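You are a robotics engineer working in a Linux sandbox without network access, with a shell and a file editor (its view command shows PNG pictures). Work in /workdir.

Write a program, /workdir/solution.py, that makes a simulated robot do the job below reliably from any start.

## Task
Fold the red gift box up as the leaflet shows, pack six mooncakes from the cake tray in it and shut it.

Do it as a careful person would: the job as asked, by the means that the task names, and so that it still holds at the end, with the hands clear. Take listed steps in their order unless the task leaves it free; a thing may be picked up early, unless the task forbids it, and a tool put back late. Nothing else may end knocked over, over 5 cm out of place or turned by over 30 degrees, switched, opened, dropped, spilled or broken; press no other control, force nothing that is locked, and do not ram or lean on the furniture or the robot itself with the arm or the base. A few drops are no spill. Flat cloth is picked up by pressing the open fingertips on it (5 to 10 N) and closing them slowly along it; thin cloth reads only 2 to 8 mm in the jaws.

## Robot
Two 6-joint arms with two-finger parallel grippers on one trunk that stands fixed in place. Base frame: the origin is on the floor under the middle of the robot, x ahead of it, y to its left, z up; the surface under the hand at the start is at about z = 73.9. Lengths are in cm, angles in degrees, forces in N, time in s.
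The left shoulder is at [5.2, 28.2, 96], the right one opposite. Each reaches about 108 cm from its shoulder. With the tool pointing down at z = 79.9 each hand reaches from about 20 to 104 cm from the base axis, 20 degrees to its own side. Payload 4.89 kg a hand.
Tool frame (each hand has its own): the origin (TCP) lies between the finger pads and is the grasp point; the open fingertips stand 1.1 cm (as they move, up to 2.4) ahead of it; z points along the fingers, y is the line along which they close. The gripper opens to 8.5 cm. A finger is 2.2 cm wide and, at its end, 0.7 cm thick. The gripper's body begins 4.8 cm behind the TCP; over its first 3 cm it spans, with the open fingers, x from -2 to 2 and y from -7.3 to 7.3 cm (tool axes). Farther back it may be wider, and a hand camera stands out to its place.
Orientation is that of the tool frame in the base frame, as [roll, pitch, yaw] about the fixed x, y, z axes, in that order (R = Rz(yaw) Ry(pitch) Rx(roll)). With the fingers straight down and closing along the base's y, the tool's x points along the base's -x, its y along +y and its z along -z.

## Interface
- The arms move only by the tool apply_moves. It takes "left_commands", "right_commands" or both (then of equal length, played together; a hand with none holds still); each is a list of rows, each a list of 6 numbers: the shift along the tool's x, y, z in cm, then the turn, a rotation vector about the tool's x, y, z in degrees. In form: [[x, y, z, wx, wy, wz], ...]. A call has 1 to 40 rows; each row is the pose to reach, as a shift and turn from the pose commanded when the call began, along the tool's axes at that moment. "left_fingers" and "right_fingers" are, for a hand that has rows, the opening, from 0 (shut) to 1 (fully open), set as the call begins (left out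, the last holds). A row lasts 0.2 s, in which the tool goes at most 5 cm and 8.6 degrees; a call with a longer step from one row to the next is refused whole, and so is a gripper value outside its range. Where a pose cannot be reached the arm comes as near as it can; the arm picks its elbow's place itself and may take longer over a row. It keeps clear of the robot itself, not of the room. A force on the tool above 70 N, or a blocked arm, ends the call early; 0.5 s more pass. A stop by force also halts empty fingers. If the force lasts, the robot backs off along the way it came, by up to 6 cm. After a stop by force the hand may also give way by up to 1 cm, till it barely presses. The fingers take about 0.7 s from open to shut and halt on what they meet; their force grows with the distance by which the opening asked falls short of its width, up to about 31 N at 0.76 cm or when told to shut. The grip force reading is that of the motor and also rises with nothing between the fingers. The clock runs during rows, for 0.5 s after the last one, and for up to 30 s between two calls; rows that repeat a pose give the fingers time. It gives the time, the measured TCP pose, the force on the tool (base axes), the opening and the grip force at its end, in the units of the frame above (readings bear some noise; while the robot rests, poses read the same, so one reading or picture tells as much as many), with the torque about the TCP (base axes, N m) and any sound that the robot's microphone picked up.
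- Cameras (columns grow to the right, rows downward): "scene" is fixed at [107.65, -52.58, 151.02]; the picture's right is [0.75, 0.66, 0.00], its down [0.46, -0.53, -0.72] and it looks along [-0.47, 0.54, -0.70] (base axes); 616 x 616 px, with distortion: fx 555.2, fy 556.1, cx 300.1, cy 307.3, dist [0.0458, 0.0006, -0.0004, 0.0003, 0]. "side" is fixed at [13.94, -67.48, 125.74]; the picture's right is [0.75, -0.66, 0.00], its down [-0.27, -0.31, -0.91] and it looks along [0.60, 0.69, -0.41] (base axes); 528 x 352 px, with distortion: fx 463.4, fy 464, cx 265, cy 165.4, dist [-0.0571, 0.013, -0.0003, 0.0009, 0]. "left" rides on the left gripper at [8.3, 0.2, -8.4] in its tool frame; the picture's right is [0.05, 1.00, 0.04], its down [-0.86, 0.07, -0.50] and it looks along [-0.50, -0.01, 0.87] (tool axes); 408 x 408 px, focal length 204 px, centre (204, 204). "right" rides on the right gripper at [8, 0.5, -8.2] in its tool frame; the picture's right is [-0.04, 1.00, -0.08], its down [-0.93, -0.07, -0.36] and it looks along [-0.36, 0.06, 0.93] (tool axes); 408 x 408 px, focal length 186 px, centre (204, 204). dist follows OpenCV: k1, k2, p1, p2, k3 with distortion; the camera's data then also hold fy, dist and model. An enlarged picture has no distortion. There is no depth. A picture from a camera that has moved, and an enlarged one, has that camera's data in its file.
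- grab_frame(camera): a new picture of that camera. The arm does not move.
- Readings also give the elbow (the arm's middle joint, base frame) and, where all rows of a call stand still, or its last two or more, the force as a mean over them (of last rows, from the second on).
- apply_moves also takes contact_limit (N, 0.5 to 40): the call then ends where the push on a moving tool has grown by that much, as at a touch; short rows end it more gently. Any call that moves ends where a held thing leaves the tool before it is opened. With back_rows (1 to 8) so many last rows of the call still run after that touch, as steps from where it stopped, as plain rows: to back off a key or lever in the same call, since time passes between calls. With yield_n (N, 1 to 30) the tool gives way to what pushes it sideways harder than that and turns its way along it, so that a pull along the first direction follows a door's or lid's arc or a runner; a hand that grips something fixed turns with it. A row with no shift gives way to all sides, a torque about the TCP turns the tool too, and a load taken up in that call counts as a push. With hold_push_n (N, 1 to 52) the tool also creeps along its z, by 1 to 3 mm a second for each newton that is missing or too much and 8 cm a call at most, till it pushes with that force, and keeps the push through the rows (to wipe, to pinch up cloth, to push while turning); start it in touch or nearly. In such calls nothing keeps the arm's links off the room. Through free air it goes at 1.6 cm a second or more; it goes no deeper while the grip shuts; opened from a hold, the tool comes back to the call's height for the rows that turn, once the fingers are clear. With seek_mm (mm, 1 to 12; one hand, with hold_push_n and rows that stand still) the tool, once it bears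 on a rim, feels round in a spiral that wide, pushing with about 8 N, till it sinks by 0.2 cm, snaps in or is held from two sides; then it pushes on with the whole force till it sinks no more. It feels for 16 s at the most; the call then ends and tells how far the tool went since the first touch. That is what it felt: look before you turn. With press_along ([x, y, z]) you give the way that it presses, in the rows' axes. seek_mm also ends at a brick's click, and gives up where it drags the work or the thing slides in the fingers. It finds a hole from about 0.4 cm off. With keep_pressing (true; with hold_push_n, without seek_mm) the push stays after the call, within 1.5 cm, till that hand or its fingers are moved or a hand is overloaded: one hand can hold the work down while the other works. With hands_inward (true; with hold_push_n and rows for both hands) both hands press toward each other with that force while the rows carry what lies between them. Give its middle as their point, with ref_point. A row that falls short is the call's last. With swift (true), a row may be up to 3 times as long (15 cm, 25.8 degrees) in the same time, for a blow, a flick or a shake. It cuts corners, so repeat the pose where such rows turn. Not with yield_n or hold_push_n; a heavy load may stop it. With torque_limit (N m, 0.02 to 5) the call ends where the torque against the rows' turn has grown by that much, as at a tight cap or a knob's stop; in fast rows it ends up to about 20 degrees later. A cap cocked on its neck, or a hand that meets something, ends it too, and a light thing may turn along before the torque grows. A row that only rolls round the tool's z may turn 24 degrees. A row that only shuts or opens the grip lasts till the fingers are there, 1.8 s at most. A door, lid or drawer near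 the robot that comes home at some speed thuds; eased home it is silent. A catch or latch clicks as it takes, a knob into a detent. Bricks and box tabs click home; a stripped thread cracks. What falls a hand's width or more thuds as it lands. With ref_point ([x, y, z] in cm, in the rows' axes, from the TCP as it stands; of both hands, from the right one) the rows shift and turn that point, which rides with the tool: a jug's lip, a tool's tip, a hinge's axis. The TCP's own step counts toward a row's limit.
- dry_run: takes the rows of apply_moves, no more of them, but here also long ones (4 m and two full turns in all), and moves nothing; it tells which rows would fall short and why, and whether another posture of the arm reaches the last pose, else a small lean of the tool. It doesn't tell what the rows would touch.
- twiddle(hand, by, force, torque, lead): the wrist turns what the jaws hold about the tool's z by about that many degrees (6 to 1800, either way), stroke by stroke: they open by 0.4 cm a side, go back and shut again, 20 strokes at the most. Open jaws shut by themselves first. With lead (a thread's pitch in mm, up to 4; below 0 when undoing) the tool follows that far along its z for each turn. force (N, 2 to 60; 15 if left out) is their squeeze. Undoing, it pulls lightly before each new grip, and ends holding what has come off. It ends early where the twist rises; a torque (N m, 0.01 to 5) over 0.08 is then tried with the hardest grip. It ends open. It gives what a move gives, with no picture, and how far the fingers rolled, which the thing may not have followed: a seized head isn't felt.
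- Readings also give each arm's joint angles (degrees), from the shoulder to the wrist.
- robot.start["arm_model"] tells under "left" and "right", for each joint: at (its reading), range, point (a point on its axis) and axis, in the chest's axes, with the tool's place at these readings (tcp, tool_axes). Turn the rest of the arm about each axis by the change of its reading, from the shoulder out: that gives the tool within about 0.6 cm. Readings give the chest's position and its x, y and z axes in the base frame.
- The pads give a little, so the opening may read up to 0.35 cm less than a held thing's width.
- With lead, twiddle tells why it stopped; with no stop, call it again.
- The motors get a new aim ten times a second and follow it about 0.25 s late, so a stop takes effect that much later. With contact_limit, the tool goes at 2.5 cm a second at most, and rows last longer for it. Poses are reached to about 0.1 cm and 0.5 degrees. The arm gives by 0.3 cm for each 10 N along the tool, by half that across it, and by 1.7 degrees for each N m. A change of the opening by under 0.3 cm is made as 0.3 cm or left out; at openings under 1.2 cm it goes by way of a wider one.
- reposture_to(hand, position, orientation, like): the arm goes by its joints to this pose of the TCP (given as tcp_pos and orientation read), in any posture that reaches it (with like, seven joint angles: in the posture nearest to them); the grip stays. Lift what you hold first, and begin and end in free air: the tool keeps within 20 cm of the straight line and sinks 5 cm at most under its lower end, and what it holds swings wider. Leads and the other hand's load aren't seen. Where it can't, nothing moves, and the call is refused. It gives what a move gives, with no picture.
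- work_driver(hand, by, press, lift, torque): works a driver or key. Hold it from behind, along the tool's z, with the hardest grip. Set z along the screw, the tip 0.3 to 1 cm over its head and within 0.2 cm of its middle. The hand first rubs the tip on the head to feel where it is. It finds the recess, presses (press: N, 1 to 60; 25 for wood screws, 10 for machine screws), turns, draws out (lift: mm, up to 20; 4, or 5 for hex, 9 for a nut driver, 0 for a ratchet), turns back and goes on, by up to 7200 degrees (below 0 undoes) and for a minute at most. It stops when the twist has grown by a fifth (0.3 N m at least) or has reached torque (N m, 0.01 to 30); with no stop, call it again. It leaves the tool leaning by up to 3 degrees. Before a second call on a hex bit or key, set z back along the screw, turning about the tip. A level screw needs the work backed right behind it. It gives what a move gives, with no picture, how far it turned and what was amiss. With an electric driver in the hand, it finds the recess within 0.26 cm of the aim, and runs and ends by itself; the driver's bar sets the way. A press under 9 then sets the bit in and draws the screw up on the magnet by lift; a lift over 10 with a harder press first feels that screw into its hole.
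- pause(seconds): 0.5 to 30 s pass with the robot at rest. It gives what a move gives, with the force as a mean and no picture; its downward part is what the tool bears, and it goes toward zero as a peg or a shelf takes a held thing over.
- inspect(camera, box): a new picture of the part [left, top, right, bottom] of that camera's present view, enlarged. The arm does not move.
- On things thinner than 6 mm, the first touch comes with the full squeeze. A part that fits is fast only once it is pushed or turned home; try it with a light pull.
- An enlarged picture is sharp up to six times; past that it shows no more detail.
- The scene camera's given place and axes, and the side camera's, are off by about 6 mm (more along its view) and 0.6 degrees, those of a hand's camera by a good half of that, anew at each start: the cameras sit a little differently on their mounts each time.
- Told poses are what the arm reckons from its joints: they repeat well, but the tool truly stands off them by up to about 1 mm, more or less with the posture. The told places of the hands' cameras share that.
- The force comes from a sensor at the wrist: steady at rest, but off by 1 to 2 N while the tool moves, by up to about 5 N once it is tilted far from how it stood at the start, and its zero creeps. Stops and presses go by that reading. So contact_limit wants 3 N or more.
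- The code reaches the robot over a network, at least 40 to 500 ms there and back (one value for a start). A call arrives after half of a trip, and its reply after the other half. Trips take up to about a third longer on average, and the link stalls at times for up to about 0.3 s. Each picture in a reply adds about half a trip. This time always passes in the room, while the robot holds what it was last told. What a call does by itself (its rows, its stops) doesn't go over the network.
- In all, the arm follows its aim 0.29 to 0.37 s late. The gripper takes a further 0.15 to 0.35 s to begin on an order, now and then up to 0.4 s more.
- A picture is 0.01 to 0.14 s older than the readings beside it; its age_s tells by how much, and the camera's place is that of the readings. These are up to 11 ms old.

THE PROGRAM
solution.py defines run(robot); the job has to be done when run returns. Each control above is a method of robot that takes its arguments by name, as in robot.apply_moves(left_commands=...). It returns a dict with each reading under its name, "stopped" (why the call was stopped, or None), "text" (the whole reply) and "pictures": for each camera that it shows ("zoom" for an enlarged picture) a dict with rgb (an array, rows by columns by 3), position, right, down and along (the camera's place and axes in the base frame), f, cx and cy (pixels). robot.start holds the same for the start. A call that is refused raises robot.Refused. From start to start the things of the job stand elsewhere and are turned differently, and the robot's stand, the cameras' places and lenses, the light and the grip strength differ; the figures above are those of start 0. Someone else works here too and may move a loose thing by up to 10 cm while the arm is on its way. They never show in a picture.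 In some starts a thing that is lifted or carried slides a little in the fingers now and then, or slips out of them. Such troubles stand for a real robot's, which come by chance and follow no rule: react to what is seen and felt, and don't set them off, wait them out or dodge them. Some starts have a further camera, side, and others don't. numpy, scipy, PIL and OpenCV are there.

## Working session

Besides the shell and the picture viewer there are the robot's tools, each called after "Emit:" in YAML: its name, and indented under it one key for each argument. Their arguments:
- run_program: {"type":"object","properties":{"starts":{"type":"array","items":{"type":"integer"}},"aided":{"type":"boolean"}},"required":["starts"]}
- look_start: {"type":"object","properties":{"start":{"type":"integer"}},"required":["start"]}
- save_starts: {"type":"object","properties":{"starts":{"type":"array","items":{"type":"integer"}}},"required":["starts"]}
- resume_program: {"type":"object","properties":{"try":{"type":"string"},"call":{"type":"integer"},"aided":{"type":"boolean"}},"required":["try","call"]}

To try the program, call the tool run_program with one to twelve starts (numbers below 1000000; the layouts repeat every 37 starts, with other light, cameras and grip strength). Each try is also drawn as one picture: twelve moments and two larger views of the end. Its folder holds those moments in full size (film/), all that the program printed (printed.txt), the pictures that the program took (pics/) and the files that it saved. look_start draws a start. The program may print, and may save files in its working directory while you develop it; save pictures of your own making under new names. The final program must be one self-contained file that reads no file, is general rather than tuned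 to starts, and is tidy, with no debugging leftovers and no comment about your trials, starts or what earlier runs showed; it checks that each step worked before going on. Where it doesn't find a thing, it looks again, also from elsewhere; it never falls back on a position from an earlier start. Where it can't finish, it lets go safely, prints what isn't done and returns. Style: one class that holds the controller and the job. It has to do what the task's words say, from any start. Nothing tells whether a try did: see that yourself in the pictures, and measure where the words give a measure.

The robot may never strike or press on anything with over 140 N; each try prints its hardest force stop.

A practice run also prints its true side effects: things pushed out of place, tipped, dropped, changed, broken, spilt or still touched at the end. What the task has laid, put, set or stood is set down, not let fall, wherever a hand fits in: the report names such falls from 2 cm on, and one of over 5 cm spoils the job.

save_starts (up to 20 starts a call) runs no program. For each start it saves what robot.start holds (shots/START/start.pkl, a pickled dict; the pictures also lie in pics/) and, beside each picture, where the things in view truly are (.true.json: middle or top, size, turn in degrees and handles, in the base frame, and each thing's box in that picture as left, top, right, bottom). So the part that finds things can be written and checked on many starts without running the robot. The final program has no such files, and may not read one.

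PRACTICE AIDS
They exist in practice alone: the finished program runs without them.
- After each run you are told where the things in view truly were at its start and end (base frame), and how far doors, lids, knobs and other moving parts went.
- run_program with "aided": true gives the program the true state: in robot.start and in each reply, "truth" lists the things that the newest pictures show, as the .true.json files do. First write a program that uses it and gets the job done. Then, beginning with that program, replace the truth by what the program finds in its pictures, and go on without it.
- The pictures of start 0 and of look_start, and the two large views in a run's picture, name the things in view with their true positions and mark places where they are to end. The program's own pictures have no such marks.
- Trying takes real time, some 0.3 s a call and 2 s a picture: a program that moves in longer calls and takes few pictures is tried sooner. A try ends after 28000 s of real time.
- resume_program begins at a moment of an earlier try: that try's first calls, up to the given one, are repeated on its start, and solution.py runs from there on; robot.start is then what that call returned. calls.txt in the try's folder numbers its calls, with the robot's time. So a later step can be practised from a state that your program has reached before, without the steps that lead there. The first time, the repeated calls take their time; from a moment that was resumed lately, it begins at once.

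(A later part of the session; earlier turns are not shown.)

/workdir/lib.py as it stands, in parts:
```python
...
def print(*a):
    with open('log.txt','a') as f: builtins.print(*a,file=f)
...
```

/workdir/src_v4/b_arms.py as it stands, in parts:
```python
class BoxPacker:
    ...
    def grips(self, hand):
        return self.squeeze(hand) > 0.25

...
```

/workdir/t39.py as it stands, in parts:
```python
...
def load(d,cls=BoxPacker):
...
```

```bash
cd /workdir && cat src/a_head.py src/b_arms.py src/z_run.py; cat build.sh
```

```text
"""Folds the red gift box as its leaflet shows, packs six mooncakes in it and shuts it.

Lengths are in cm, angles in degrees and forces in N. The box frame has its origin on the table
under the middle of the box's floor, with y toward the lid and z up.
"""
import contextlib
import itertools
import re
from collections import namedtuple

import cv2
import numpy as np
from scipy import ndimage, optimize
from scipy.spatial.distance import cdist
from scipy.spatial.transform import Rotation

X, Y, Z = np.eye(3)
HANDS = ("left", "right")
OTHER = {"left": "right", "right": "left"}
OUTWARD = {"left": 1, "right": -1}
SHOULDERS = {hand: np.array([6, 42 * OUTWARD[hand], 96.0]) for hand in HANDS}  # where the arms swing about
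CARD = 0.15  # thickness of the card
WALL = 5.2  # height of the box's walls
FRONT = 10.67  # from the front wall's crease to the inner wall's cut edge
LID = 13.77  # from the lid's hinge to the flap's
BRIM = 4.47  # depth of the wings and of the flap
TRAY = 0.4  # height of the tray's bottom over the table
HOVER = 11  # height of a TCP that is clear of the box's walls
SLOTS = [np.array([x, y, CARD]) for x in (5.4, 0, -5.4) for y in (2.8, -2.6)]
CAKES = len(SLOTS)
CAKE_MIDDLE = 1.3  # over a cake's foot
CAKE_LEANS = (0, 12, 20)  # of a hand that holds a cake; it reaches farther as it leans
QUARTER_TURN = np.arange(-55, 36, 6)  # leans of a hand that tips a cake over
COMPASS = np.array([[np.cos(angle), np.sin(angle), 0] for angle in np.arange(48) * np.pi / 24])

# The leaflet's pictures in turn: the creases of each, with the angles that they spring back to.
STAGES = [{"near side": 82, "far side": 82},
          {"near front ear": 92, "far front ear": 92, "near back ear": 92, "far back ear": 92},
          {"front wall": 42}, {"inner wall": 90}, {"near wing": 91, "far wing": 91, "flap": 86},
          {"back wall": 30}, {"lid": 90}]

# The creases that stay square once the inner wall's tabs have locked.
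LOCKED = {"front wall", "wall top", "inner wall", "near front ear", "far front ear", "near side", "far side"}

# Orders in which the left and the right hand pass their start (0), their rest (1) and their goal (2).
ROUTES = ["02 02", "022 002", "002 022", "0112 0022", "0022 0112", "012 012", "0122 0112", "0112 0122"]

# A hand's share in a step: its opening, and poses in the box frame that it takes, from the first on.
Part = namedtuple("Part", "hand opening poses")


def mirrored(half):
    return half + [(-x, y) for x, y in reversed(half)]


def cut_blank():
    """Panel name -> (parent, a point of its crease, its way out from the crease, flat outline)."""
    panels = {
        "floor": (None, (0, 0), (0, 1), mirrored([(9.6, -7.2), (9.6, 7.2)])),
        "front wall": ("floor", (0, -7.2), (0, -1), mirrored([(9.73, -7.2), (9.73, -12.4)])),
        "wall top": ("front wall", (0, -12.4), (0, -1), mirrored([(9.4, -12.4), (9.4, -12.9)])),
        "inner wall": ("wall top", (0, -12.9), (0, -1), mirrored(
            [(9.4, -12.9), (9.1, -17.87), (7, -17.87), (7, -18.08), (3.7, -18.08), (3.7, -17.87)])),
        "back wall": ("floor", (0, 7.2), (0, 1), mirrored([(9.73, 7.2), (9.73, 12.4)])),
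        "lid": ("back wall", (0, 12.4), (0, 1), mirrored([(9.3, 12.4), (9.3, 26.17)])),
        "flap": ("lid", (0, 26.17), (0, 1), mirrored([(8.8, 26.17), (7.65, 30.64)])),
    }
    wing = [(9.3, 12.85), (10, 13), (10.8, 13.5), (11.4, 14.1), (13.77, 17.87), (13.77, 23.95), (9.3, 25.7)]
    for end, sx in (("near", -1), ("far", 1)):
        side = [(9.6, -6.95), (14.8, -6.95), (14.8, 6.95), (9.6, 6.95)]
        panels[f"{end} side"] = ("floor", (sx * 9.6, 0), (sx, 0), np.multiply(side, (sx, 1)))
        panels[f"{end} wing"] = ("lid", (sx * 9.3, 20.5), (sx, 0), np.multiply(wing, (sx, 1)))
        for corner, sy, far in (("front", -1, 12.9), ("back", 1, 12.57)):
            ear = [(9.8, 6.95), (14.66, 6.95), (14.66, far - 2), (13.67, far), (9.8, far)]
            panels[f"{end} {corner} ear"] = (f"{end} side", (sx * 9.6, sy * 6.95), (0, sy), np.multiply(ear, (sx, sy)))
    return {name: (parent, np.append(hinge, CARD / 2), np.append(out, 0.0), np.insert(np.array(outline, float), 2, CARD / 2, 1))
            for name, (parent, hinge, out, outline) in panels.items()}


PANELS = cut_blank()


def cos(angle):
    return np.cos(np.radians(angle))


def sin(angle):
    return np.sin(np.radians(angle))


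def unit(vectors):
    return vectors / (np.linalg.norm(vectors, axis=-1, keepdims=True) + 1e-9)


def turn(vector):
    """The matrix of a rotation vector."""
    return cv2.Rodrigues(np.radians(np.asarray(vector, float)))[0]


def pose(position, rotation=np.eye(3)):
    matrix = np.eye(4)
    matrix[:3, :3], matrix[:3, 3] = rotation, position
    return matrix


def carry(matrix, points):
    return np.asarray(points) @ matrix[:3, :3].T + matrix[:3, 3]


def attitude(yaw=0, lean=(0, 0)):
    """Fingers down, the camera toward -x at yaw 0, and the wrist leaning toward (x, y) by that much."""
    return turn([-lean[1], lean[0], 0]) @ turn(yaw * Z) @ np.diag([-1.0, 1, -1])


def attitude_of(tcp):
    """(yaw, lean x, lean y) of a hand's pose."""
    back = -tcp[:3, 2]
    lean = unit(back[:2]) * np.degrees(np.arctan2(np.hypot(*back[:2]), back[2]))
    ahead = -turn([lean[1], -lean[0], 0]) @ tcp[:3, 0]
    return np.array([np.degrees(np.arctan2(ahead[1], ahead[0])), *lean])


def finger_length(opening):
    """How far the fingertips stand ahead of the TCP."""
    return np.interp(opening, [0, 2, 4, 6, 7.5, 8.5], [2.4, 2.38, 2.22, 1.9, 1.5, 1.1])


def fingertip(point, rotation, opening=0):
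    """The TCP pose that puts the middle of the fingertips at a point."""
    return pose(point, rotation) @ pose(-finger_length(opening) * Z)


def gap(a, b):
    """Distance and angle between two poses."""
    trace = np.sum(a[:3, :3] * b[:3, :3])
    return np.linalg.norm(a[:3, 3] - b[:3, 3]), np.degrees(np.arccos(np.clip((trace - 1) / 2, -1, 1)))


def blend(a, b, share):
    """A pose between two others; the yaw never passes through 180 degrees, where the wrist ends."""
    yaw, *lean = attitude_of(a) * (1 - share) + attitude_of(b) * share
    return pose(a[:3, 3] * (1 - share) + b[:3, 3] * share, attitude(yaw, lean))


def subdivide(paths, step, swing=7.5):
    """Cuts the hands' equally long paths into common rows, without their first poses."""
    rows = {hand: [] for hand in paths}
    for legs in zip(*(zip(path, path[1:]) for path in paths.values())):
        size = max(max(gap(a, b)[0] / step, np.linalg.norm(attitude_of(a) - attitude_of(b)) / swing) for a, b in legs)
        count = max(1, int(np.ceil(size - 1e-6)))
        for hand, (a, b) in zip(paths, legs):
            rows[hand] += [blend(a, b, (k + 1) / count) for k in range(count)]
    return rows


def fold(angles):
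    """Panel name -> the motion that takes it from the flat blank to its place in the box frame."""
    frames = {None: np.eye(4)}
    for name, (parent, hinge, out, _) in PANELS.items():
        rotation = turn(angles[name] * np.array([out[1], -out[0], 0]))
        frames[name] = frames[parent] @ pose(hinge - rotation @ hinge, rotation)
    return frames


def rim_points(outline, spacing):
    """Points along a polygon's sides, and the sides' directions there."""
    points, ways = [], []
    for a, b in zip(outline, np.roll(outline, -1, 0)):
        count = int(np.linalg.norm(b - a) / spacing + 0.3)
        points += [a + (b - a) * (k + 0.5) / count for k in range(count)]
        ways += [unit(b - a)] * count
    return np.array(points), np.array(ways)


RIMS = {name: rim_points(panel[3], 0.7) for name, panel in PANELS.items()}


def sample(image, pixels, outside=np.nan):
    """An image's values at (column, row) places."""
    return ndimage.map_coordinates(image, [pixels[..., 1], pixels[..., 0]], output=float, order=1, cval=outside)


def shade(image, hull, value=1):
    """Fills a polygon that is given in fractions of pixels."""
    cv2.fillPoly(image, [np.round(np.clip(hull, -4000, 4000) * 16).astype(np.int32)], value, shift=4)


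def pressing(spot, yaw, lean):
    """The shut hand just touching the card at a spot."""
    rotation = attitude(yaw, lean)
    return fingertip([*spot, CARD + np.abs(rotation[2, :2]) @ [0.85, 0.3]], rotation)


def on_side(sx, y, lean, height=2.6):
    """The hand astride a side wall that sags outward, and then holding it upright; it leans along the wall."""
    return [fingertip([sx * x, y, height], attitude(-90 * np.sign(y), (0, lean))) for x in (10.1, 9.6)]


def on_front(lean, height=2.4):
    """The hand astride the front wall, leaning along it."""
    return fingertip([0, -6.95, height], attitude(0, (lean, 0)))


def hooking(name, out, up):
    """The upright hand with its narrow face so far out from a crease that lies on the table."""
    _, hinge, way, _ = PANELS[name]
    return fingertip(hinge * [1, 1, 0] + way * (out + 1.1) + Z * up, attitude(-90 * way[1]))


def overbending(name, depth, angle):
    """The hand on the back of a panel, pressing it over to an angle."""
    radius = depth - np.interp(angle, [90, 130], [1.4, 0.7])
    return hooking(name, radius * cos(angle) + 0.08 * sin(angle), radius * sin(angle) + 0.08 * (1 - cos(angle)))


def at_ear(name, inward, outward, lean):
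    """The hand near an ear's crease, so far in from the side wall and out along it."""
    _, hinge, way, _ = PANELS[name]
    point = [hinge[0] - np.sign(hinge[0]) * inward, hinge[1] + way[1] * outward, 1.6]
    return fingertip(point, attitude(-90 * way[1], (0, lean)))


def rolling(y, z, lean, tilt, aside):
    """The hand with its jaws across the front wall and tilted out from it, with their middle so far aside of a point."""
    return fingertip([0, y, z + abs(sin(lean))], attitude(0, (lean, -tilt))) @ pose(aside * Y)


def clamping():
    """The hand astride the near half of the double front wall, leaning away from its far half."""
    return pose(-4 * X) @ rolling(-7.3, 0.8, -24, 0, 0.4)


def on_ridge(height):
    """The shut hand over the far end of the double front wall."""
    return fingertip([8, -6.85, height], attitude(-90, (0, 15)))


def on_flap(angle):
    """The hand that pinches the flap while the back wall and the lid stand at an angle."""
    tilt = min(0.9 * angle - 25, 8)
    point = [0, 7.2 + (WALL + LID) * cos(angle) - 2 * sin(tilt), (WALL + LID) * sin(angle) + 2 * cos(tilt)]
    return fingertip(point, attitude(0, (0, -tilt)))


def poking(hand, y, z, beyond=0):
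    """The shut hand leaning to its own side, with the leading edge of its tips at a point or beyond it."""
    side = OUTWARD[hand]
    return fingertip([0, y, z], attitude(-90 * side, (0, 35 * side))) @ pose([1.1, 0, beyond])


def under_lid(angle, radius=WALL + LID + 0.08):
    """The left hand under the lid's end while the back wall and the lid stand at an angle."""
    return poking("left", 7.2 + radius * cos(angle), radius * sin(angle), np.interp(angle, [0, 30, 60], [0, 0.2, 1.5]))


def on_lid(angle, radius=None):
    """The left hand on the lid while that leans by an angle from the upright back wall."""
    radius = radius or np.interp(angle, [0, 45, 70, 90], [4.5, 6.5, 9, 10])
    short = 2.2 * np.tan(np.radians(max(0, angle - 55)))
    return poking("left", 7.2 - radius * sin(angle), WALL + CARD + radius * cos(angle), -short)


def tucking(lid, flap, radius=3):
    """The right hand on the flap while the lid leans by an angle and the flap stands out from plumb by another."""
    return poking("right", 7.12 - LID * sin(lid) - radius * sin(flap), WALL + LID * cos(lid) - radius * cos(flap))


def on_cake(foot, yaw, lean):
    """The hand round the cake that lies on a point, with level jaws and leaning toward its camera."""
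    return fingertip(foot + CAKE_MIDDLE * Z, attitude(yaw, (-lean * cos(yaw), -lean * sin(yaw))), 4.4) @ pose(0.35 * Z)


def slot_yaw(slot):
    """The yaw that puts the fingers between a slot's neighbours and lets the hand lean away from its wall."""
    return 45 * np.sign(slot[1])


class BoxPacker:
    """The controller of both arms, their eyes and the job."""

    def __init__(self, robot):
        self.robot = robot
        self.reading = robot.start
        self.aim = {hand: self.measured(hand) for hand in HANDS}
        self.jaws = {hand: min(self.width(hand), 8.5) for hand in HANDS}
        self.lens = {hand: np.linalg.inv(self.aim[hand]) @ self.camera_pose(robot.start["pictures"][hand]) for hand in HANDS}
        self.mount_error = {camera: np.zeros(6) for camera in robot.start["pictures"]}
        self.overviews = {camera: self.view(camera, picture) for camera, picture in robot.start["pictures"].items()}
        self.warm_level = {}  # camera -> warmth that parts wood, card and cakes from floor, tray and leaflet
        self.card_red = {}  # camera -> redness of the table and of the card
        self.table = 74.0
        self.place = None  # x, y and yaw of the box
        self.angles = dict.fromkeys(PANELS, 0.0)
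        self.bent = set()  # panels whose creases have been worked on
        self.table_edge = None  # inward normal and offset of the edge next to the robot
        self.room = np.zeros(3), np.full((1, 1, 1), 99.0)  # a grid's corner and its distances from things
        self.stages = [dict(stage) for stage in STAGES]  # what is still to be folded
        self.ways = {}  # step -> the ways to do it
        self.cakes = []  # x, y and height of the foot of those that are still to be packed
        self.slots = list(SLOTS)  # places in the box that are still empty
        self.tray = None  # x and y where the cakes were last seen
        self.packer = "right"  # the hand that fetches the cakes
        self.setbacks = 0  # since the last step that worked; each makes the hands give things a wider berth
        self.clicks = 0  # how many the microphone has picked up
        self.cake_size = np.array([4.6, 2.6])  # diameter and height, until they are measured

    # ---------------------------------------------------------------- readings and motion

    def measured(self, hand):
        rotation = Rotation.from_euler("xyz", self.reading[hand + "_orientation"], degrees=True)
        return pose(self.reading[hand + "_tcp_pos"], rotation.as_matrix())

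    def force(self, hand):
        return np.array(self.reading.get(hand + "_mean force", self.reading[hand + "_wrist_force"]))

    def width(self, hand):
        return self.reading[hand + "_gripper_width"]

    def squeeze(self, hand):
        return self.reading[hand + "_finger_force"]

    def move(self, paths=None, jaws=None, step=4.5, dwell=0, touch=None):
        """Takes hands through lists of poses, together, and tells whether they got to the end.

        A push that grows by `touch` ends the move; a grip that slackens only interrupts it.
        """
        jaws = dict(jaws or {})
        paths = {hand: [self.aim[hand]] for hand in jaws} | (paths or {})
        count = max(map(len, paths.values())) + dwell
        rows = subdivide({hand: [self.aim[hand], *path] + [path[-1]] * (count - len(path))
                          for hand, path in paths.items()}, step)
        self.jaws.update(jaws)
        done, total = 0, len(next(iter(rows.values())))
        while done < total:
            order = {"contact_limit": touch} if touch else {}
            order |= {hand + "_fingers": float(np.clip(jaws.pop(hand) / 8.5, 0, 1)) for hand in list(jaws)}
            for hand in rows:
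                steps = np.linalg.inv(self.aim[hand]) @ np.array(rows[hand][done:done + 40])
                turns = Rotation.from_matrix(steps[:, :3, :3]).as_rotvec(degrees=True)
                order[hand + "_commands"] = np.hstack([steps[:, :3, 3], turns]).tolist()
            self.reading = self.robot.apply_moves(**order)
            self.clicks += self.reading["text"].count("click")
            why = self.reading["stopped"]
            for hand in rows:
                self.aim[hand] = self.measured(hand) if why else rows[hand][done:done + 40][-1]
            if not why:
                done += 40
            elif "left the tool" in why:
                row = re.search(r"row (\d+)", why)
                done += max(1, int(row[1]) - 2) if row else 1
                rows_left = subdivide({hand: [self.aim[hand], *rows[hand][min(done, total - 1):]] for hand in rows}, step)
                rows, done, total = rows_left, 0, len(next(iter(rows_left.values())))
            elif touch:
                return False
            else:
                raise RuntimeError(why)
        return True

    # ---------------------------------------------------------------- reach and clearance

    def hand_spheres(self, hand, opening):
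        """Spheres (x, y, z, radius) in the tool frame that cover a hand and its camera, fingers first."""
        pad, tip = opening / 2, finger_length(opening)
        finger = [(x, pad + y, tip - z, r) for y, z, r in ((0.4, 0.5, 0.55), (0.55, 1.7, 0.65), (0.7, 3.1, 0.8))
                  for x in (-0.55, 0.55)]
        finger += [(x, pad + 0.75, tip - 4.6, 0.95) for x in (-1.1, 1.1)]
        finger += [(0, pad + 2.4, tip - 5.3, 0.9), (0, 4.1 + 0.58 * pad, -4.6 - 0.42 * pad, 1.1),
                   (0, 5.5 + 0.15 * pad, -6.3 - 0.56 * pad, 1.2), (0, 1 + pad / 2, -5.2, 2.1), (0, 1.6, -8.4, 3.1)]
        spheres = [(x, side * y, z, r) for x, y, z, r in finger for side in (-1, 1)]
        spheres += [(0, 0, -11.7, 4.2), (0, 0, -15.7, 4.4), (0, 0, -20, 4.6), (0, 0, -24.2, 5), (0, 0, -27.5, 4.5)]
        spheres += [(-4.5, 0, -12, 2.7), (5.5, 0, -10.5, 1.5), (*carry(self.lens[hand], -1.6 * Z), 2.7)]
        return np.array(spheres)

    def posture(self, hand, tcps, opening):
        """For each TCP pose, the centres of the spheres that cover arm and hand; their radii; the reach to spare."""
        tcps = np.reshape(tcps, (-1, 4, 4))
        side, shoulder = OUTWARD[hand], SHOULDERS[hand]
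        wrist = tcps[:, :3, 3] - 24.2 * tcps[:, :3, 2]
        dx, dy = (wrist - shoulder)[:, :2].T
        heading = np.arctan2(dy, dx) + side * np.arcsin(np.minimum(1, 13.4 / np.hypot(dx, dy)))
        across = np.stack([-np.sin(heading), np.cos(heading), 0 * heading], 1)
        link = unit(np.cross(tcps[:, :3, 2], across))
        knee = wrist - 10 * link
        forearm_end = knee + side * 13.4 * across
        span = np.linalg.norm(forearm_end - shoulder, axis=1)
        way = unit(forearm_end - shoulder)
        along = np.minimum(42.5, (span ** 2 + 42.5 ** 2 - 39.2 ** 2) / (2 * span))[:, None]
        elbow = shoulder + along * way + np.sqrt(42.5 ** 2 - along ** 2) * np.cross(way, across)
        roll = np.degrees(np.arccos(np.clip(-np.sum(tcps[:, :3, 0] * link, 1), -1, 1)))
        arm = [wrist - 5 * link, knee, knee - 3 * link] + [knee + side * d * across for d in (6, 11, 15)]
        arm += [*np.linspace(forearm_end, elbow, 7)[1:], *np.linspace(elbow, shoulder, 7)[:5] - side * 12 * across]
        own = self.hand_spheres(hand, opening)
        centres = np.einsum("nij,kj->nki", tcps[:, :3, :3], own[:, :3]) + tcps[:, None, :3, 3]
        return (np.concatenate([centres, np.stack(arm, 1)], 1), np.append(own[:, 3], np.repeat([4.8, 6, 4.8, 7], [4, 2, 5, 6])),
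                np.minimum(80.7 - span, (168 - roll) / 4))

    def box_points(self, angles):
        """Points in the box frame on the rims of the panels."""
        frames = fold(angles)
        return np.vstack([carry(frames[name], rim) for name, (rim, _) in RIMS.items()])

    def clearance(self, parts, frames=np.eye(4), obstacles=None, charted=True):
        """For each frame and pose, the least room to the arms' reach, to things about and to each other.

        Where several frames are given they are the box's, and the arms are kept off its walls too.
        """
        shape = *np.shape(frames)[:-2], max(len(part.poses) for part in parts)
        bodies, room = [], np.inf
        for hand, opening, poses in parts:
            centres, radii, spare = self.posture(hand, frames[..., None, :, :] @ np.array(poses), opening)
            if charted:
                spare = np.minimum(spare, np.min(self.elbow_room(centres) - radii, 1) - 0.5 - 0.4 * self.setbacks)
            if obstacles is not None:
                spare = np.minimum(spare, [np.min(cdist(body, obstacles).min(1) - radii) for body in centres])
            if frames.ndim == 3:
                boxes = np.repeat(frames, len(poses), 0)
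                arm = (centres[:, radii > 4] - boxes[:, None, :3, 3]) @ boxes[:, :3, :3]
                apart = np.linalg.norm(arm - np.clip(arm, [-10, -7.2, 0], [10, 26.2, WALL]), axis=-1)
                spare = np.minimum(spare, np.min(apart - radii[radii > 4], 1))
            staying = np.minimum(np.arange(shape[-1]), len(poses) - 1)
            room = np.minimum(room, spare.reshape(*shape[:-1], len(poses))[..., staying])
            bodies.append((centres.reshape(*shape[:-1], len(poses), len(radii), 3)[..., staying, :, :], radii))
        for (one, one_radii), (other, other_radii) in itertools.combinations(bodies, 2):
            for index in zip(*np.nonzero(np.broadcast_to(room.min(-1, keepdims=True) > -3, shape))):
                room[index] = min(room[index], np.min(cdist(one[index], other[index]) - one_radii[:, None] - other_radii))
        return room

    def lifted(self, tcp, height=HOVER):
        return pose(Z * max(0, self.table + height - tcp[2, 3])) @ tcp

    def beside_box(self, hand, back=9, aside=16):
        """A point so far from the box toward the robot and toward the hand's own side."""
        return self.place[:2] + [-back, OUTWARD[hand] * aside]

    def lookout(self, hand, point, yaw=0, height=26):
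        """An upright pose over a point, or as near to that as the hand reaches."""
        shoulder = SHOULDERS[hand][:2]
        way = point[:2] - shoulder
        return pose([*(shoulder + way * min(1, 85 / np.linalg.norm(way))), self.table + height], attitude(yaw))

    def rest(self, hand):
        """A pose on the hand's own side of the box and of the robot, out of the other hand's way."""
        x, y = self.beside_box(hand, 20, 30)
        return self.lookout(hand, np.array([x, OUTWARD[hand] * max(OUTWARD[hand] * y, 25)]), height=18)

    def travel(self, goals, jaws=None):
        """Takes the hands to their goals through free air; a hand without a goal goes to its rest."""
        rests = {hand: self.rest(hand) for hand in HANDS}
        goals, jaws = rests | goals, jaws or {}
        box = carry(self.box_frame(), self.box_points(self.angles))
        best, least = None, -0.6
        for height, route in itertools.product((HOVER, 19, 27), ROUTES):
            paths = {}
            for hand, order in zip(HANDS, route.split()):
                stops = self.aim[hand], rests[hand], goals[hand]
                paths[hand] = [stops[0], *(self.lifted(stops[int(k)], height) for k in order), stops[2]]
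            rows = subdivide(paths, 2)
            room = self.clearance([Part(hand, jaws.get(hand, self.jaws[hand]), rows[hand]) for hand in HANDS], obstacles=box)
            spare = room.min() - min(1, room[0], room[-1])
            if spare > least:
                best, least = paths, spare
            if spare > -0.2:
                break
        if best is None:
            raise RuntimeError("the hands have no free way")
        self.move({hand: path[1:] for hand, path in best.items()}, jaws, dwell=1)
        self.aim = {hand: self.measured(hand) for hand in HANDS}  # a stop under load leaves the aim uncertain

    def withdraw(self):
        """Lifts both hands straight up, clear of the walls."""
        self.move({hand: [self.lifted(self.aim[hand])] for hand in HANDS})

    def work(self, paths=None, jaws=None, **options):
        """A move with poses in the box frame."""
        return self.move({hand: list(self.box_frame() @ np.array(path)) for hand, path in (paths or {}).items()}, jaws, **options)


def run(robot):
    BoxPacker(robot).run()
#!/bin/bash
# build.sh [devfile]: core.py = the parts; solution.py = core + run() or a dev tail
cd /workdir; cat src/[a-y]_*.py > core.py
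if [ -n "$1" ]; then cat core.py dev.py $1 > solution.py; else cat core.py src/z_run.py > solution.py; fi
python -m py_compile solution.py
```

```bash
cd /workdir && cat x5.py && cat dev.py drop.py r2.py r1.py && ls runs | tail -30 && cat src/c_eyes.py
```

```text
def run(robot):
    import pickle
    s = BoxPacker(robot); s.packer = h = 'right'
    tr = robot.start['truth']; tr = tr['things'] if isinstance(tr, dict) else tr
    def cakes(r):
        tr = r['truth']; tr = tr['things'] if isinstance(tr, dict) else tr
        return [t for t in tr if t['name'] == 'mooncake']
    C = cakes(robot.start); mid = np.mean([c['centre'] for c in C], 0); out = []
    s.move({'left': [pose([55, 45, 100], attitude(0))], h: [pose([*mid[:2], 95], attitude(0))]}); robot.pause(seconds=3)
    C = cakes(robot.grab_frame(camera='scene'))
    for c in C[:6]:
        foot = np.array(c['centre']) - c['size'][2] / 2 * Z; D = c['size'][0]
        s.move({h: [on_cake(foot + 6 * Z, 20, 0)]}, {h: D + 1.1}, dwell=2)
        c = min(cakes(robot.grab_frame(camera=h)), key=lambda t: np.linalg.norm(np.array(t['centre']) - foot)); foot = np.array(c['centre']) - c['size'][2] / 2 * Z
        if s.move({h: [on_cake(foot + 3 * Z, 20, 0), on_cake(foot, 20, 0)]}, touch=4):
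            seq = []
            for o in D + np.arange(0.12, -0.7, -0.015):
                s.move(jaws={h: o}, dwell=2); f = [s.squeeze(h)]; w = s.width(h)
                f += [robot.pause(seconds=0.5)[h + '_finger_force'] for _ in range(3)]
                seq.append((round(o, 3), w, f))
                if max(f) > 8: break
                s.move(jaws={h: o + 0.4}, dwell=1)
            out.append((D, seq))
        s.move(jaws={h: D + 1.1}, dwell=2); s.move({h: [on_cake(foot + 6 * Z, 20, 0)]})
    pickle.dump(out, open('grips.pkl', 'wb'))


import pickle, time, builtins, traceback
from PIL import Image
np.set_printoptions(precision=2, suppress=True, linewidth=220)
def log(*a):
    with open('log.txt', 'a') as f: builtins.print(*a, file=f)
def ab(name): return ''.join(w[0] for w in name.split()) + ('g' if name.endswith('wing') else '')
class Count:
    def __init__(s, r): s._r = r; s.n = 0; s.start = r.start; s.Refused = r.Refused; s.truth = {}; s.cakes = []; s.pics = []
    def __getattr__(s, k):
        f = getattr(s._r, k)
        def g(**kw):
            s.n += 1; r = f(**kw)
            if r.get('stopped'): log('   STOP', s.n, r['stopped'][:130])
            if 'heard' in r.get('text', ''): log('   ', s.n, [l for l in r['text'].split('\n') if 'heard' in l][0][:80])
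            if k == 'apply_moves': s.truth = {}
            tr = r.get('truth') if r.get('pictures') else None
            if tr:
                tr = tr['things'] if isinstance(tr, dict) else tr
                s.cakes = [t for t in tr if t['name'] == 'mooncake']
                s.truth.update({t['name'].replace('red gift box ', '').replace('left', 'near').replace('right', 'far').replace('lid ', ''): t for t in tr})
            return r
        return g
class Dev(BoxPacker):
    verbose = True
    def ck(s, name):
        log('==', name, 'call', s.robot.n, 't', s.reading.get('t'))
        pickle.dump({k: v for k, v in s.__dict__.items() if k not in ('robot', 'ways', 'room', 'overviews', 'survey')}, open(f'ck_{s.robot.n}.pkl', 'wb'))
    @classmethod
    def resume(cls, robot, run, n):
        s = cls.__new__(cls); s.__dict__.update(pickle.load(open(f'/workdir/runs/{run}/ck_{n}.pkl', 'rb')))
        s.room, s.overviews = pickle.load(open(f'/workdir/runs/{run}/room.pkl', 'rb')); s.keep_room()
        s.robot = Count(robot); s.robot.n = n; s.ways = {}; s.clicks = s.setbacks = 0; s.packer = getattr(s, 'packer', 'right'); s.survey = lambda: None
        return s
    def keep_room(s):
        pickle.dump(((s.room[0], s.room[1].astype(np.float32)), {'scene': {**s.overviews['scene'], 'tones': None}}), open('room.pkl', 'wb'))
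    def view(s, camera, picture):
        v = super().view(camera, picture); v['n'] = s.robot.n
        with open('views.pkl', 'ab') as f: pickle.dump((s.robot.n, camera, {k: x for k, x in picture.items() if k != 'rgb'}, {k: x for k, x in s.reading.items() if k[:4] in ('left', 'righ')}), f)
        return v
    def chart_table(s, views):
        super().chart_table(views); s.keep_room(); log('chart', round(s.table, 2), s.table_edge, s.tray, s.mount_error)
    def choose(s, stages):
        s.ck('choose'); name, parts = super().choose(stages)
        log('  ', name, [(p.hand[0], attitude_of(p.poses[0]).round().tolist()) for p in parts], s.rate([parts], [s.place])[1]); return name, parts
    def slide(s, place, parts):
        log('   slide', s.place, '->', place, parts.hand, parts.opening, s.under_tray()); super().slide(place, parts)
    def fit_box(s, views, place, calibrate=False):
        r = super().fit_box(views, place, calibrate); s.counts = r[3]
        if calibrate: log('   calib', r[0], r[3].tolist())
        return r
    def recognise(s, views, place, creases=()):
        before = dict(s.angles)
        ok = super().recognise(views, place, creases); T = s.robot.truth; extra = ''
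        with open('looks.pkl', 'ab') as f: pickle.dump(([v['n'] for v in views], place, before, set(s.bent), list(creases), T), f)
        if 'red gift box' in T:
            b = T['red gift box']; extra = f"err {s.place - [*b['centre'][:2], b['yaw']]}"
        ang = ' '.join(f"{ab(k)}={s.angles[k]:.0f}" + (f"/{T[k]['now']:.0f}" if k in T else '') for k in PANELS if k in s.bent)
        log('   look' if ok else '   LOOK FAILED', s.robot.n, s.place, extra, ' '.join(f'{a}/{b}' for a, b in s.counts), ang); return ok
    def move(s, paths=None, jaws=None, **k):
        ok = super().move(paths, jaws, **k)
        who = [f.name for f in traceback.extract_stack() if f.name not in ('move', 'work', 'stroke')][-1]
        I = np.linalg.inv(s.box_frame()) if s.place is not None else np.eye(4)
        line = f"      m {s.robot.n} {who} " + ' '.join(f"{h[0]}{carry(I @ s.measured(h), 2.4 * Z).round(1)} F{(I[:3, :3] @ s.force(h)).round(0)} w{s.width(h)}/{s.squeeze(h)}" for h in HANDS)
        with open('moves.txt', 'a') as f: builtins.print(re.sub(r' +', ' ', line), file=f)
        for h in HANDS:
            g = gap(s.aim[h], s.measured(h))
            if g[0] > 1.5 + (who in ('slide', 'roll_front')) or g[1] > 4 or np.linalg.norm(s.force(h)) > 35 + 15 * (who in ('slide', 'roll_front')): log('   OFF', s.robot.n, who, h, np.round(g, 1), s.force(h))
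        return ok
    def spot_cakes(s, views, *a):
        r = super().spot_cakes(views, *a); log('   spot', s.robot.n, len(r)); return r
    def measure_cakes(s, views, cakes, resize=False):
        r = super().measure_cakes(views, cakes, resize)
        if s.robot.cakes:
            tc = np.array([c['centre'][:2] for c in s.robot.cakes]); m = np.array(r)[:, :2]
            log('   cakes', (m - tc[cdist(m, tc).argmin(1)]).round(2).tolist(), s.cake_size, s.robot.cakes[0]['size'])
        elif resize: log('   size', s.cake_size)
        return r
    def shows_pattern(s, view, cake):
        hue, _ = s.lay_out(view, view["tones"][1], s.level_grid(cake, 1, 0.1, cake[2] + s.cake_size[1]))
        log('   pattern', np.std(hue - cv2.GaussianBlur(hue, (0, 0), 3)).round(3)); return super().shows_pattern(view, cake)
    def lay_cake(s, slot, yaw, lean):
        log('   grip', s.packer, s.width(s.packer), s.squeeze(s.packer), slot, yaw, 'lean', lean); s.ck('lay'); ok = super().lay_cake(slot, yaw, lean)
        if not ok: log('   SLIP')
        return ok
    def pick_cake(s, slot):
        r = super().pick_cake(slot)
        if r is None: log('   SLIP? cake gone', s.robot.n)
        return r
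    def count_cakes(s):
        super().count_cakes(); log('   count: empty', len(s.slots), 'astray', s.cakes)
    def let_go(s):
        log('   TROUBLE', s.robot.n, traceback.format_exc().strip().split('\n')[-1]); super().let_go()
    def tell(s, tag, cam='scene', names=('front wall', 'wall top', 'inner wall', 'near side', 'far side', 'near front ear', 'far front ear')):
        I = np.linalg.inv(s.box_frame()); F = {h: (I[:3, :3] @ s.force(h)).round(0) for h in HANDS}
        snd = 'CLICK' if 'click' in s.reading.get('text', '') else ''
        s.robot.grab_frame(camera=cam); T = s.robot.truth
        log(tag, *[f"{ab(k)}={T[k]['now']:.0f}" for k in names if k in T], F['right'], s.width('right'), s.squeeze('right'), snd)


class Dropper(Dev):
    """Lets a cake fall on purpose at a share of its carry, to practise what follows."""
    drops = []
    def work(s, paths=None, jaws=None, **k):
        if k.get('step') == 2.5 and traceback.extract_stack()[-2].name == 'lay_cake' and s.drops:
            y = s.drops.pop(0)
            if y is not None:
                rows = subdivide({s.packer: [np.linalg.inv(s.box_frame()) @ s.aim[s.packer], *paths[s.packer]]}, 0.5)[s.packer]
                cut = next((i for i, r in enumerate(rows) if carry(r, 1.9 * Z)[1] > y), len(rows) - 1)
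                super().work({s.packer: rows[:cut + 1][::-1][::3][::-1]}, **k)
                s.move(jaws={s.packer: s.jaws[s.packer] + 0.3}, dwell=1); s.jaws[s.packer] -= 0.3
                super().work({s.packer: rows[cut:][::-1][::3][::-1]}, **k)
                s.robot.grab_frame(camera='scene'); I = np.linalg.inv(s.box_frame())
                log('   DROPPED at', y, [(carry(I, c['centre']).round(1).tolist(), {k: v for k, v in c.items() if k not in ('name', 'centre', 'size', 'yaw', 'box')}) for c in s.robot.cakes])
                return True
        return super().work(paths, jaws, **k)
    def set_down(s, *a):
        r = super().set_down(*a)
        if any(f.name == 'turn_over' for f in traceback.extract_stack()):
            s.snap('scene', carry(s.box_frame(), a[0][:3, 3]), 14); s.snap(s.packer); I = np.linalg.inv(s.box_frame())
            log('   tipped', r, [carry(I, c['centre']).round(1).tolist() for c in s.robot.cakes])
        return r
def run(robot):
    s = Dropper(Count(robot)); rng = np.random.default_rng(int(robot.start['pictures']['scene']['rgb'].astype(int).sum()))
    s.drops = [None] * 7
    for k in rng.choice(7, 2, replace=False): s.drops[k] = float(rng.choice([-24, -18, -14, -10, -8, -7, -6, -5, -4, -2, 0, 2]))
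    log('drops', s.drops); s.run()
def run(robot):
    s = Dropper.resume(robot, '051_start64', 371)
    for _ in range(2): s.ck('pack'); s.pack_cake()
060_start77126
060_start84659
060_start99314
061_start1068
062_start1068
063_start1068
064_start1008
064_start1020
064_start1064
064_start1068
064_start31
064_start64
065_start64
066_start64
067_start64
068_start2000
068_start2001
068_start2002
068_start2003
068_start2004
068_start2005
068_start2006
068_start2007
068_start2008
068_start2009
069_start2000
069_start2002
069_start2004
069_start2009
070_start1068

    # ---------------------------------------------------------------- pictures

    @staticmethod
    def camera_pose(picture):
        return pose(picture["position"], np.transpose([picture["right"], picture["down"], picture["along"]]))

    def view(self, camera, picture):
        """A picture's redness, its tones (warmth, hue, brightness), its camera and the part of it that the robot leaves open."""
        red, green, blue = cv2.split(cv2.GaussianBlur(np.asarray(picture["rgb"], np.float32) + 4, (0, 0), 0.8))
        view = {"camera": camera, "red": (red - green) / (red + green),
                "tones": [np.log(red / blue), 2 * np.log(red / green), 0.7 * np.log(red + green)],
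                "pose": self.camera_pose(picture), "dist": picture.get("dist"),
                "mount": self.measured(camera)[:3, :3] if camera in HANDS else np.eye(3),
                "focal": np.array([picture["f"], picture.get("fy") or picture["f"]]),
                "centre": np.array([picture["cx"], picture["cy"]]) - 0.5, "open": np.ones(red.shape, np.uint8)}
        ring = np.arange(0, 360, 30)[:, None]
        for hand in HANDS:
            centres, radii, _ = self.posture(hand, self.measured(hand), self.width(hand))
            for centre, radius in zip(centres[0], radii + (0.5 if camera == hand else 0.9)):
                ray = centre - view["pose"][:3, 3]
                if ray @ view["pose"][:3, 2] > radius + 1:
                    a = unit(np.cross(ray, view["pose"][:3, 0]))
                    disc = centre + radius * (cos(ring) * a + sin(ring) * unit(np.cross(ray, a)))
                    shade(view["open"], self.project(view, disc), 0)
        return view

    def project(self, view, points, error=None):
        """Pixels of points in the base frame, with the camera's mounting error taken out."""
        error = self.mount_error[view["camera"]] if error is None else error
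        axes = turn(view["mount"] @ error[3:]) @ view["pose"][:3, :3]
        seen = (points - view["pose"][:3, 3] - view["mount"] @ error[:3]) @ axes
        flat = seen[..., :2] / np.maximum(seen[..., 2:], 0.3)
        if view["dist"] is not None:
            k1, k2, p1, p2, k3 = view["dist"]
            x, y = flat[..., :1], flat[..., 1:]
            r2 = np.minimum(x * x + y * y, 1.5)
            skew = np.concatenate([2 * p1 * x * y + p2 * (r2 + 2 * x * x), 2 * p2 * x * y + p1 * (r2 + 2 * y * y)], -1)
            flat = flat * (1 + k1 * r2 + k2 * r2 ** 2 + k3 * r2 ** 3) + skew
        return flat * view["focal"] + view["centre"]

    def snap(self, camera, middle=None, radius=32):
        """A new view; of a fixed camera, enlarged round a point if one is given."""
        if middle is None or camera in HANDS:
            return self.view(camera, self.robot.grab_frame(camera=camera)["pictures"][camera])
        whole = self.overviews[camera]
        size = np.array(whole["red"].shape[::-1])
        half = min(whole["focal"][0] * radius / np.linalg.norm(middle - whole["pose"][:3, 3]), size.min() / 2)
        centre = np.clip(self.project(whole, middle), half, size - half)
        box = [int(value) for value in (*(centre - half), *(centre + half))]
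        return self.view(camera, self.robot.inspect(camera=camera, box=box)["pictures"]["zoom"])

    def level_grid(self, middle, radius, cell, height):
        """A square of points on a level plane; rows go with x and columns with y."""
        steps = np.arange(-radius, radius + cell / 2, cell)
        x, y = np.meshgrid(middle[0] + steps, middle[1] + steps, indexing="ij")
        return np.stack([x, y, np.full_like(x, self.table + height)], -1)

    def lay_out(self, view, image, grid):
        """The values of one of a view's images at a grid's points, and which of those it sees."""
        pixels = self.project(view, grid)
        return sample(image, pixels, 0), sample(view["open"], pixels, 0) > 0.99

    # ---------------------------------------------------------------- seeing the box

    def box_frame(self, places=None):
        """The box frame in the base frame: where the box lies, or for one or many other places."""
        x, y, yaw = np.transpose(self.place if places is None else places)
        frames = np.tile(pose(self.table * Z), (*np.shape(yaw), 1, 1))
        frames[..., 0, [0, 1, 3]] = np.transpose([cos(yaw), -sin(yaw), x])
        frames[..., 1, [0, 1, 3]] = np.transpose([sin(yaw), cos(yaw), y])
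        return frames

    def silhouette(self, view, place, angles):
        mask = np.zeros_like(view["open"])
        box, frames = self.box_frame(place), fold(angles)
        for name, panel in PANELS.items():
            shade(mask, self.project(view, carry(box @ frames[name], panel[3])))
        return mask

    def search_box(self, views):
        """The place on the table where the box's shape stands out most as redder than what lies round it."""
        middle, reach = (np.array([72.0, 10.0, 0.0]), 50) if self.place is None else (self.place, 18)
        yaws = middle[2] + np.arange(-90, 91, 5)
        wide, narrow = (self.level_grid(middle, radius, 1, 0) for radius in (reach + 40, 40))
        scores = np.zeros((len(yaws), 2 * reach + 1, 2 * reach + 1))
        for view in views:
            red, seen = self.lay_out(view, view["red"], wide)
            votes = [np.float32(np.clip((red - level) / 0.03, -1, 1) * seen) for level in np.arange(0.16, 0.45, 0.04)]
            for score, yaw in zip(scores, yaws):
                mask = self.silhouette(view, [*middle[:2], yaw], self.angles)
                shape = np.float32(sample(mask, self.project(view, narrow), 0))
                ring = ndimage.maximum_filter(shape, 7) - shape
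                pattern = shape - ring * shape.sum() / (ring.sum() + 1)
                score += np.max([cv2.matchTemplate(vote, pattern, cv2.TM_CCORR) for vote in votes], 0)
        best, row, column = np.unravel_index(np.argmax(scores), scores.shape)
        return np.array([middle[0] + row - reach, middle[1] + column - reach, yaws[best]])

    def match_outline(self, view, place, angles, reach):
        """Pairs points on the model's outline with the nearest red-to-not-red edges within `reach` cm.

        Gives the points' panels, the points in the flat blank, the edges' pixels and outward
        normals, the cm that a pixel spans, and the number of outline points that are in sight.
        """
        box, frames = self.box_frame(place), fold(angles)
        owner, flat, points, ways = [], [], [], []
        for index, (name, (rim, along)) in enumerate(RIMS.items()):
            frame = box @ frames[name]
            face = rim + Z * CARD / 2 * np.sign(frame[:3, 2] @ (view["pose"][:3, 3] - carry(frame, rim[0])))
            owner += [index] * len(rim)
            flat.append(face), points.append(carry(frame, face)), ways.append(along @ frame[:3, :3].T)
        owner, flat, points, ways = np.array(owner), np.vstack(flat), np.vstack(points), np.vstack(ways)
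        pixels = self.project(view, points)
        normals = unit(self.project(view, points + 0.1 * ways) - pixels) @ np.array([[0, 1], [-1, 0]])
        scale = (points - view["pose"][:3, 3]) @ view["pose"][:3, 2] / view["focal"][0]
        mask = self.silhouette(view, place, angles)
        ahead, behind = (sample(mask, pixels + sign * np.array([2.5, 4, 6])[:, None, None] * normals).mean(0) for sign in (1, -1))
        normals[ahead > behind] *= -1
        keep = (np.minimum(ahead, behind) < 0.05) & (np.maximum(ahead, behind) > 0.6) & (scale * view["focal"][0] > 4)
        keep &= sample(view["open"], pixels + np.array([-3.5, 0, 3.5])[:, None, None] * normals, 0).min(0) > 0.99
        owner, flat, pixels, normals, scale = owner[keep], flat[keep], pixels[keep], normals[keep], scale[keep]
        if keep.sum() < 5:
            return owner[:0], flat[:0], pixels[:0], normals[:0], scale[:0], 0
        steps = np.arange(-40, 40.1, 0.5)
        line = pixels[:, None] + steps[:, None] * normals[:, None]
        red = np.where(sample(view["open"], line, 0) > 0.99, sample(view["red"], line), np.nan)
        drop = -ndimage.gaussian_filter1d(red, 2, axis=1, order=1, truncate=3)
        inside, beyond = np.roll(red, 6, 1), np.roll(red, -6, 1)
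        table, card = self.card_red[view["camera"]]
        level = (table + card) / 2
        good = (inside > level) & (beyond < level + 0.2 * (card - table)) & (drop > 0.04 * (card - table))
        offset = np.abs(steps) / np.maximum(reach / scale, 2.5)[:, None]
        merit = np.where(good & (offset < 1), drop * (1 - 0.3 * offset ** 2), 0)
        best, rows = np.clip(merit.argmax(1), 1, len(steps) - 2), np.arange(len(merit))
        before, peak, after = (drop[rows, best + k] for k in (-1, 0, 1))
        found = (merit.max(1) > 0) & (2 * peak > before + after)
        shift = steps[best] + 0.25 * np.clip((after - before) / np.where(found, 2 * peak - before - after, 1), -2, 2)
        edges = pixels + shift[:, None] * normals
        in_sight = found | (sample(view["tones"][0], pixels - 2 * normals) > self.warm_level[view["camera"]])
        return owner[found], flat[found], edges[found], normals[found], scale[found], in_sight.sum()

    def learn_colours(self, views, place):
        """Notes how the card, the table round it and the grey things look to each camera."""
        for camera in {view["camera"] for view in views}:
            card, table, rest = [], [], []
            for view in (view for view in views if view["camera"] == camera):
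                mask, colours = self.silhouette(view, place, self.angles), np.dstack([view["red"], view["tones"][0]])
                ring = cv2.dilate(mask, np.ones((49, 49))) - cv2.dilate(mask, np.ones((19, 19)))
                for pixels, region in ((card, cv2.erode(mask, np.ones((9, 9)))), (table, ring), (rest, 1 - mask)):
                    pixels.append(colours[(region & view["open"]) > 0])
            card, table, rest = np.vstack(card), np.vstack(table), np.vstack(rest)[:, 1]
            if min(len(card), len(table)) > 300:
                self.card_red[camera], warmths = zip(np.percentile(table, 65, 0), np.median(card, 0))
                grey = np.median(np.append(rest[rest < min(warmths) - 0.4], min(warmths) - 0.6))
                self.warm_level[camera] = (min(warmths) + grey) / 2

    def fit_box(self, views, place, calibrate=False):
        """Fits the box's place and bent creases, or else the cameras' mounts, to its outline in the views.

        Gives the place, the angles, the mounting errors and, for each view, how many points of
        the outline agree and how many are in sight.
        """
        views = [view for view in views if view["camera"] in self.card_red]
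        creases = sorted(self.bent)
        cameras = sorted({view["camera"] for view in views}) if calibrate else []
        guess = np.concatenate([place, [self.angles[name] for name in creases], np.zeros(6 * len(cameras))])
        doubt = np.concatenate([[2, 2, 6], [8] * len(creases), *([[0.6] * 6] * len(cameras))])

        def unpack(values):
            errors = values[3 + len(creases):].reshape(-1, 6)
            return values[:3], self.angles | dict(zip(creases, values[3:])), self.mount_error | dict(zip(cameras, errors))

        def misfits(values, matches):
            where, angles, errors = unpack(values)
            folded = fold(angles)
            frames = self.box_frame(where) @ np.array([folded[name] for name in PANELS])
            for view, (owner, flat, edges, normals, scale, _) in zip(views, matches):
                points = np.einsum("nij,nj->ni", frames[owner, :3, :3], flat) + frames[owner, :3, 3]
                yield np.sum((self.project(view, points, errors[view["camera"]]) - edges) * normals, 1) * scale

        def cost(values, matches, tolerance):
            misfit = np.concatenate(list(misfits(values, matches)))
            return np.append(misfit / (1 + (misfit / tolerance) ** 2) ** 0.4, 0.15 * (values - guess) / doubt)

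        values, kept = guess, self.mount_error
        for reach in (2.2, 1.2, 0.6, 0.4):
            where, angles, self.mount_error = unpack(values)
            matches = [self.match_outline(view, where, angles, reach) for view in views]
            tolerance = 0.7 if calibrate else reach / 3  # a wide one shares out what the two arms' readings differ by
            values = optimize.least_squares(cost, values, args=(matches, tolerance), x_scale=doubt, max_nfev=8).x
        counts = [(np.sum(np.abs(misfit) < 0.25), match[-1]) for misfit, match in zip(misfits(values, matches), matches)]
        result = *unpack(values), np.array(counts)
        self.mount_error = kept
        return result

    def likely_angle(self, views, crease):
        """The angle of one crease at which the box's silhouette best covers what is red."""
        choices = np.append(self.angles[crease], np.arange(-48 if crease.endswith("ear") else 0, 97, 8))
        cover = np.append(4.0, np.zeros(len(choices) - 1))
        for view in views:
            table, card = self.card_red[view["camera"]]
            pixel = np.linalg.norm(view["pose"][:3, 3] - self.box_frame()[:3, 3]) / view["focal"][0]
            vote = np.clip(4 * (view["red"] - table) / (card - table) - 2, -1, 1) * view["open"] * pixel ** 2
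            vote *= view["tones"][0] > self.warm_level[view["camera"]]
            cover += [np.sum(vote * self.silhouette(view, self.place, self.angles | {crease: angle})) for angle in choices]
        return choices[cover.argmax()]

    def recognise(self, views, place, creases=()):
        """Takes over the box's place and angles if they agree with the views; `creases` may be at any angle."""
        known = self.place, self.angles
        self.place, self.angles, _, counts = self.fit_box(views, place)
        for crease in creases:
            angle = self.likely_angle(views, crease)
            if abs(angle - self.angles[crease]) > 8:
                self.angles[crease] = angle
                self.place, self.angles, _, counts = self.fit_box(views, self.place)
        agreeing, in_sight = counts.sum(0)
        if agreeing < max(60, 0.62 * in_sight):
            self.place, self.angles = known
            return False
        return True

    def look(self, creases=()):
        """Finds the box anew: where it was, else round about, else with the hands out of the way."""
        for _ in range(2):
            views = [self.snap(camera, carry(self.box_frame(), 5 * Y)) for camera in (*HANDS, "scene")]
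            if self.recognise(views, self.place, creases) or self.recognise(views, self.search_box(views), creases):
                return
            self.travel({hand: self.lookout(hand, self.beside_box(hand)) for hand in HANDS})
            creases = [name for name in PANELS if name in self.bent]
        raise RuntimeError("the box is not to be made out")
```

```bash
cd /workdir && python - <<'E'
import pickle,glob,numpy as np
np.set_printoptions(linewidth=200,precision=2,suppress=True)
for f in sorted(glob.glob('runs/069_*/grips.pkl')):
    d=pickle.load(open(f,'rb'))
    print(f,type(d),len(d))
    print(d[0] if not isinstance(d,dict) else list(d.items())[0])
    break
E
head -c 3000 runs/069_start2000/printed.txt
```

```text
runs/069_start2000/grips.pkl <class 'list'> 6
(4.5, [(np.float64(4.62), 4.65, [0.2, 0.1, 0.0, 0.0]), (np.float64(4.605), 4.65, [0.0, 0.2, 0.1, 0.0]), (np.float64(4.59), 4.65, [0.0, 0.1, 0.0, 0.0]), (np.float64(4.575), 4.65, [0.0, 0.0, 0.1, 0.1]), (np.float64(4.56), 4.53, [0.0, 0.1, 0.0, 0.0]), (np.float64(4.545), 4.53, [0.1, 0.0, 0.1, 0.0]), (np.float64(4.53), 4.53, [0.1, 0.1, 0.1, 0.1]), (np.float64(4.515), 4.53, [0.1, 0.1, 0.0, 0.0]), (np.float64(4.5), 4.53, [0.0, 0.2, 0.1, 0.0]), (np.float64(4.485), 4.53, [0.1, 0.1, 0.1, 0.0]), (np.float64(4.47), 4.53, [0.0, 0.1, 0.0, 0.1]), (np.float64(4.455), 4.44, [0.1, 0.1, 0.0, 0.1]), (np.float64(4.44), 4.44, [0.1, 0.1, 0.0, 0.0]), (np.float64(4.425), 4.44, [0.1, 0.1, 0.0, 0.0]), (np.float64(4.41), 4.44, [0.1, 0.0, 0.1, 0.0]), (np.float64(4.395), 4.44, [0.1, 0.1, 0.0, 0.0]), (np.float64(4.38), 4.44, [0.1, 0.0, 0.0, 0.1]), (np.float64(4.365), 4.44, [0.1, 0.1, 0.1, 0.0]), (np.float64(4.35), 4.37, [1.1, 0.8, 1.4, 1.5]), (np.float64(4.335), 4.39, [1.0, 0.4, 0.7, 0.3]), (np.float64(4.32), 4.39, [0.4, 0.1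, 0.0, 0.0]), (np.float64(4.305), 4.32, [1.2, 0.8, 0.7, 0.6]), (np.float64(4.29), 4.37, [1.3, 0.3, 0.9, 0.9]), (np.float64(4.275), 4.32, [1.7, 2.2, 2.1, 1.8]), (np.float64(4.26), 4.37, [1.0, 0.8, 1.7, 1.2]), (np.float64(4.245), 4.32, [1.7, 1.8, 1.6, 2.3]), (np.float64(4.23), 4.23, [0.1, 0.1, 0.1, 0.0]), (np.float64(4.215), 4.23, [0.0, 0.1, 0.0, 0.1]), (np.float64(4.2), 4.23, [0.0, 0.2, 0.0, 0.0]), (np.float64(4.185), 4.23, [0.1, 0.0, 0.1, 0.0]), (np.float64(4.17), 4.23, [0.0, 0.1, 0.0, 0.0]), (np.float64(4.155), 4.16, [1.3, 1.7, 0.6, 0.5]), (np.float64(4.14), 4.16, [1.0, 0.7, 0.1, 0.3]), (np.float64(4.125), 4.16, [0.0, 0.3, 0.0, 0.6]), (np.float64(4.11), 4.16, [0.0, 0.1, 0.0, 0.0]), (np.float64(4.095), 4.12, [0.9, 1.8, 1.8, 1.0]), (np.float64(4.08), 4.16, [1.1, 0.9, 0.9, 0.9]), (np.float64(4.065), 4.12, [2.2, 1.9, 1.8, 1.5]), (np.float64(4.05), 4.07, [0.3, 0.8, 0.6, 0.5]), (np.float64(4.035), 4.07, [0.1, 0.0, 0.1, 0.2]), (np.float64(4.02), 4.07, [0.1, 0.0, 0.1, 0.0]), (np.float64(4.005), 4.07, [0.0, 0.1, 0.1, 0.0]), (np.float64(3.99), 4.0, [1.6, 0.7, 1.6, 2.1]), (np.float64(3.975), 4.05, [0.9, 0.4, 0.4, 1.0]), (np.float64(3.96), 4.0, [1.8, 1.8, 1.2, 1.9]), (np.float64(3.945), 4.05, [1.2, 0.8, 1.1, 1.4]), (np.float64(3.93), 4.0, [2.4, 1.8, 1.5, 2.5]), (np.float64(3.915), 3.96, [0.6, 0.6, 0.1, 1.0]), (np.float64(3.9), 3.96, [0.2, 0.2, 0.2, 0.3]), (np.float64(3.885), 3.91, [0.9, 1.8, 1.5, 1.3]), (np.float64(3.87), 3.91, [1.0, 0.9, 0.7, 0.9]), (np.float64(3.855), 3.89, [2.0, 1.3, 2.0, 1.5]), (np.float64(3.84), 3.91, [0.8, 0.7, 1.0, 1.0]), (np.float64(3.825), 3.89, [2.1, 1.9, 1.7, 2.5]), (np.float64(3.81), 3.89, [2.4, 2.6, 2.3, 2.7])])
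```

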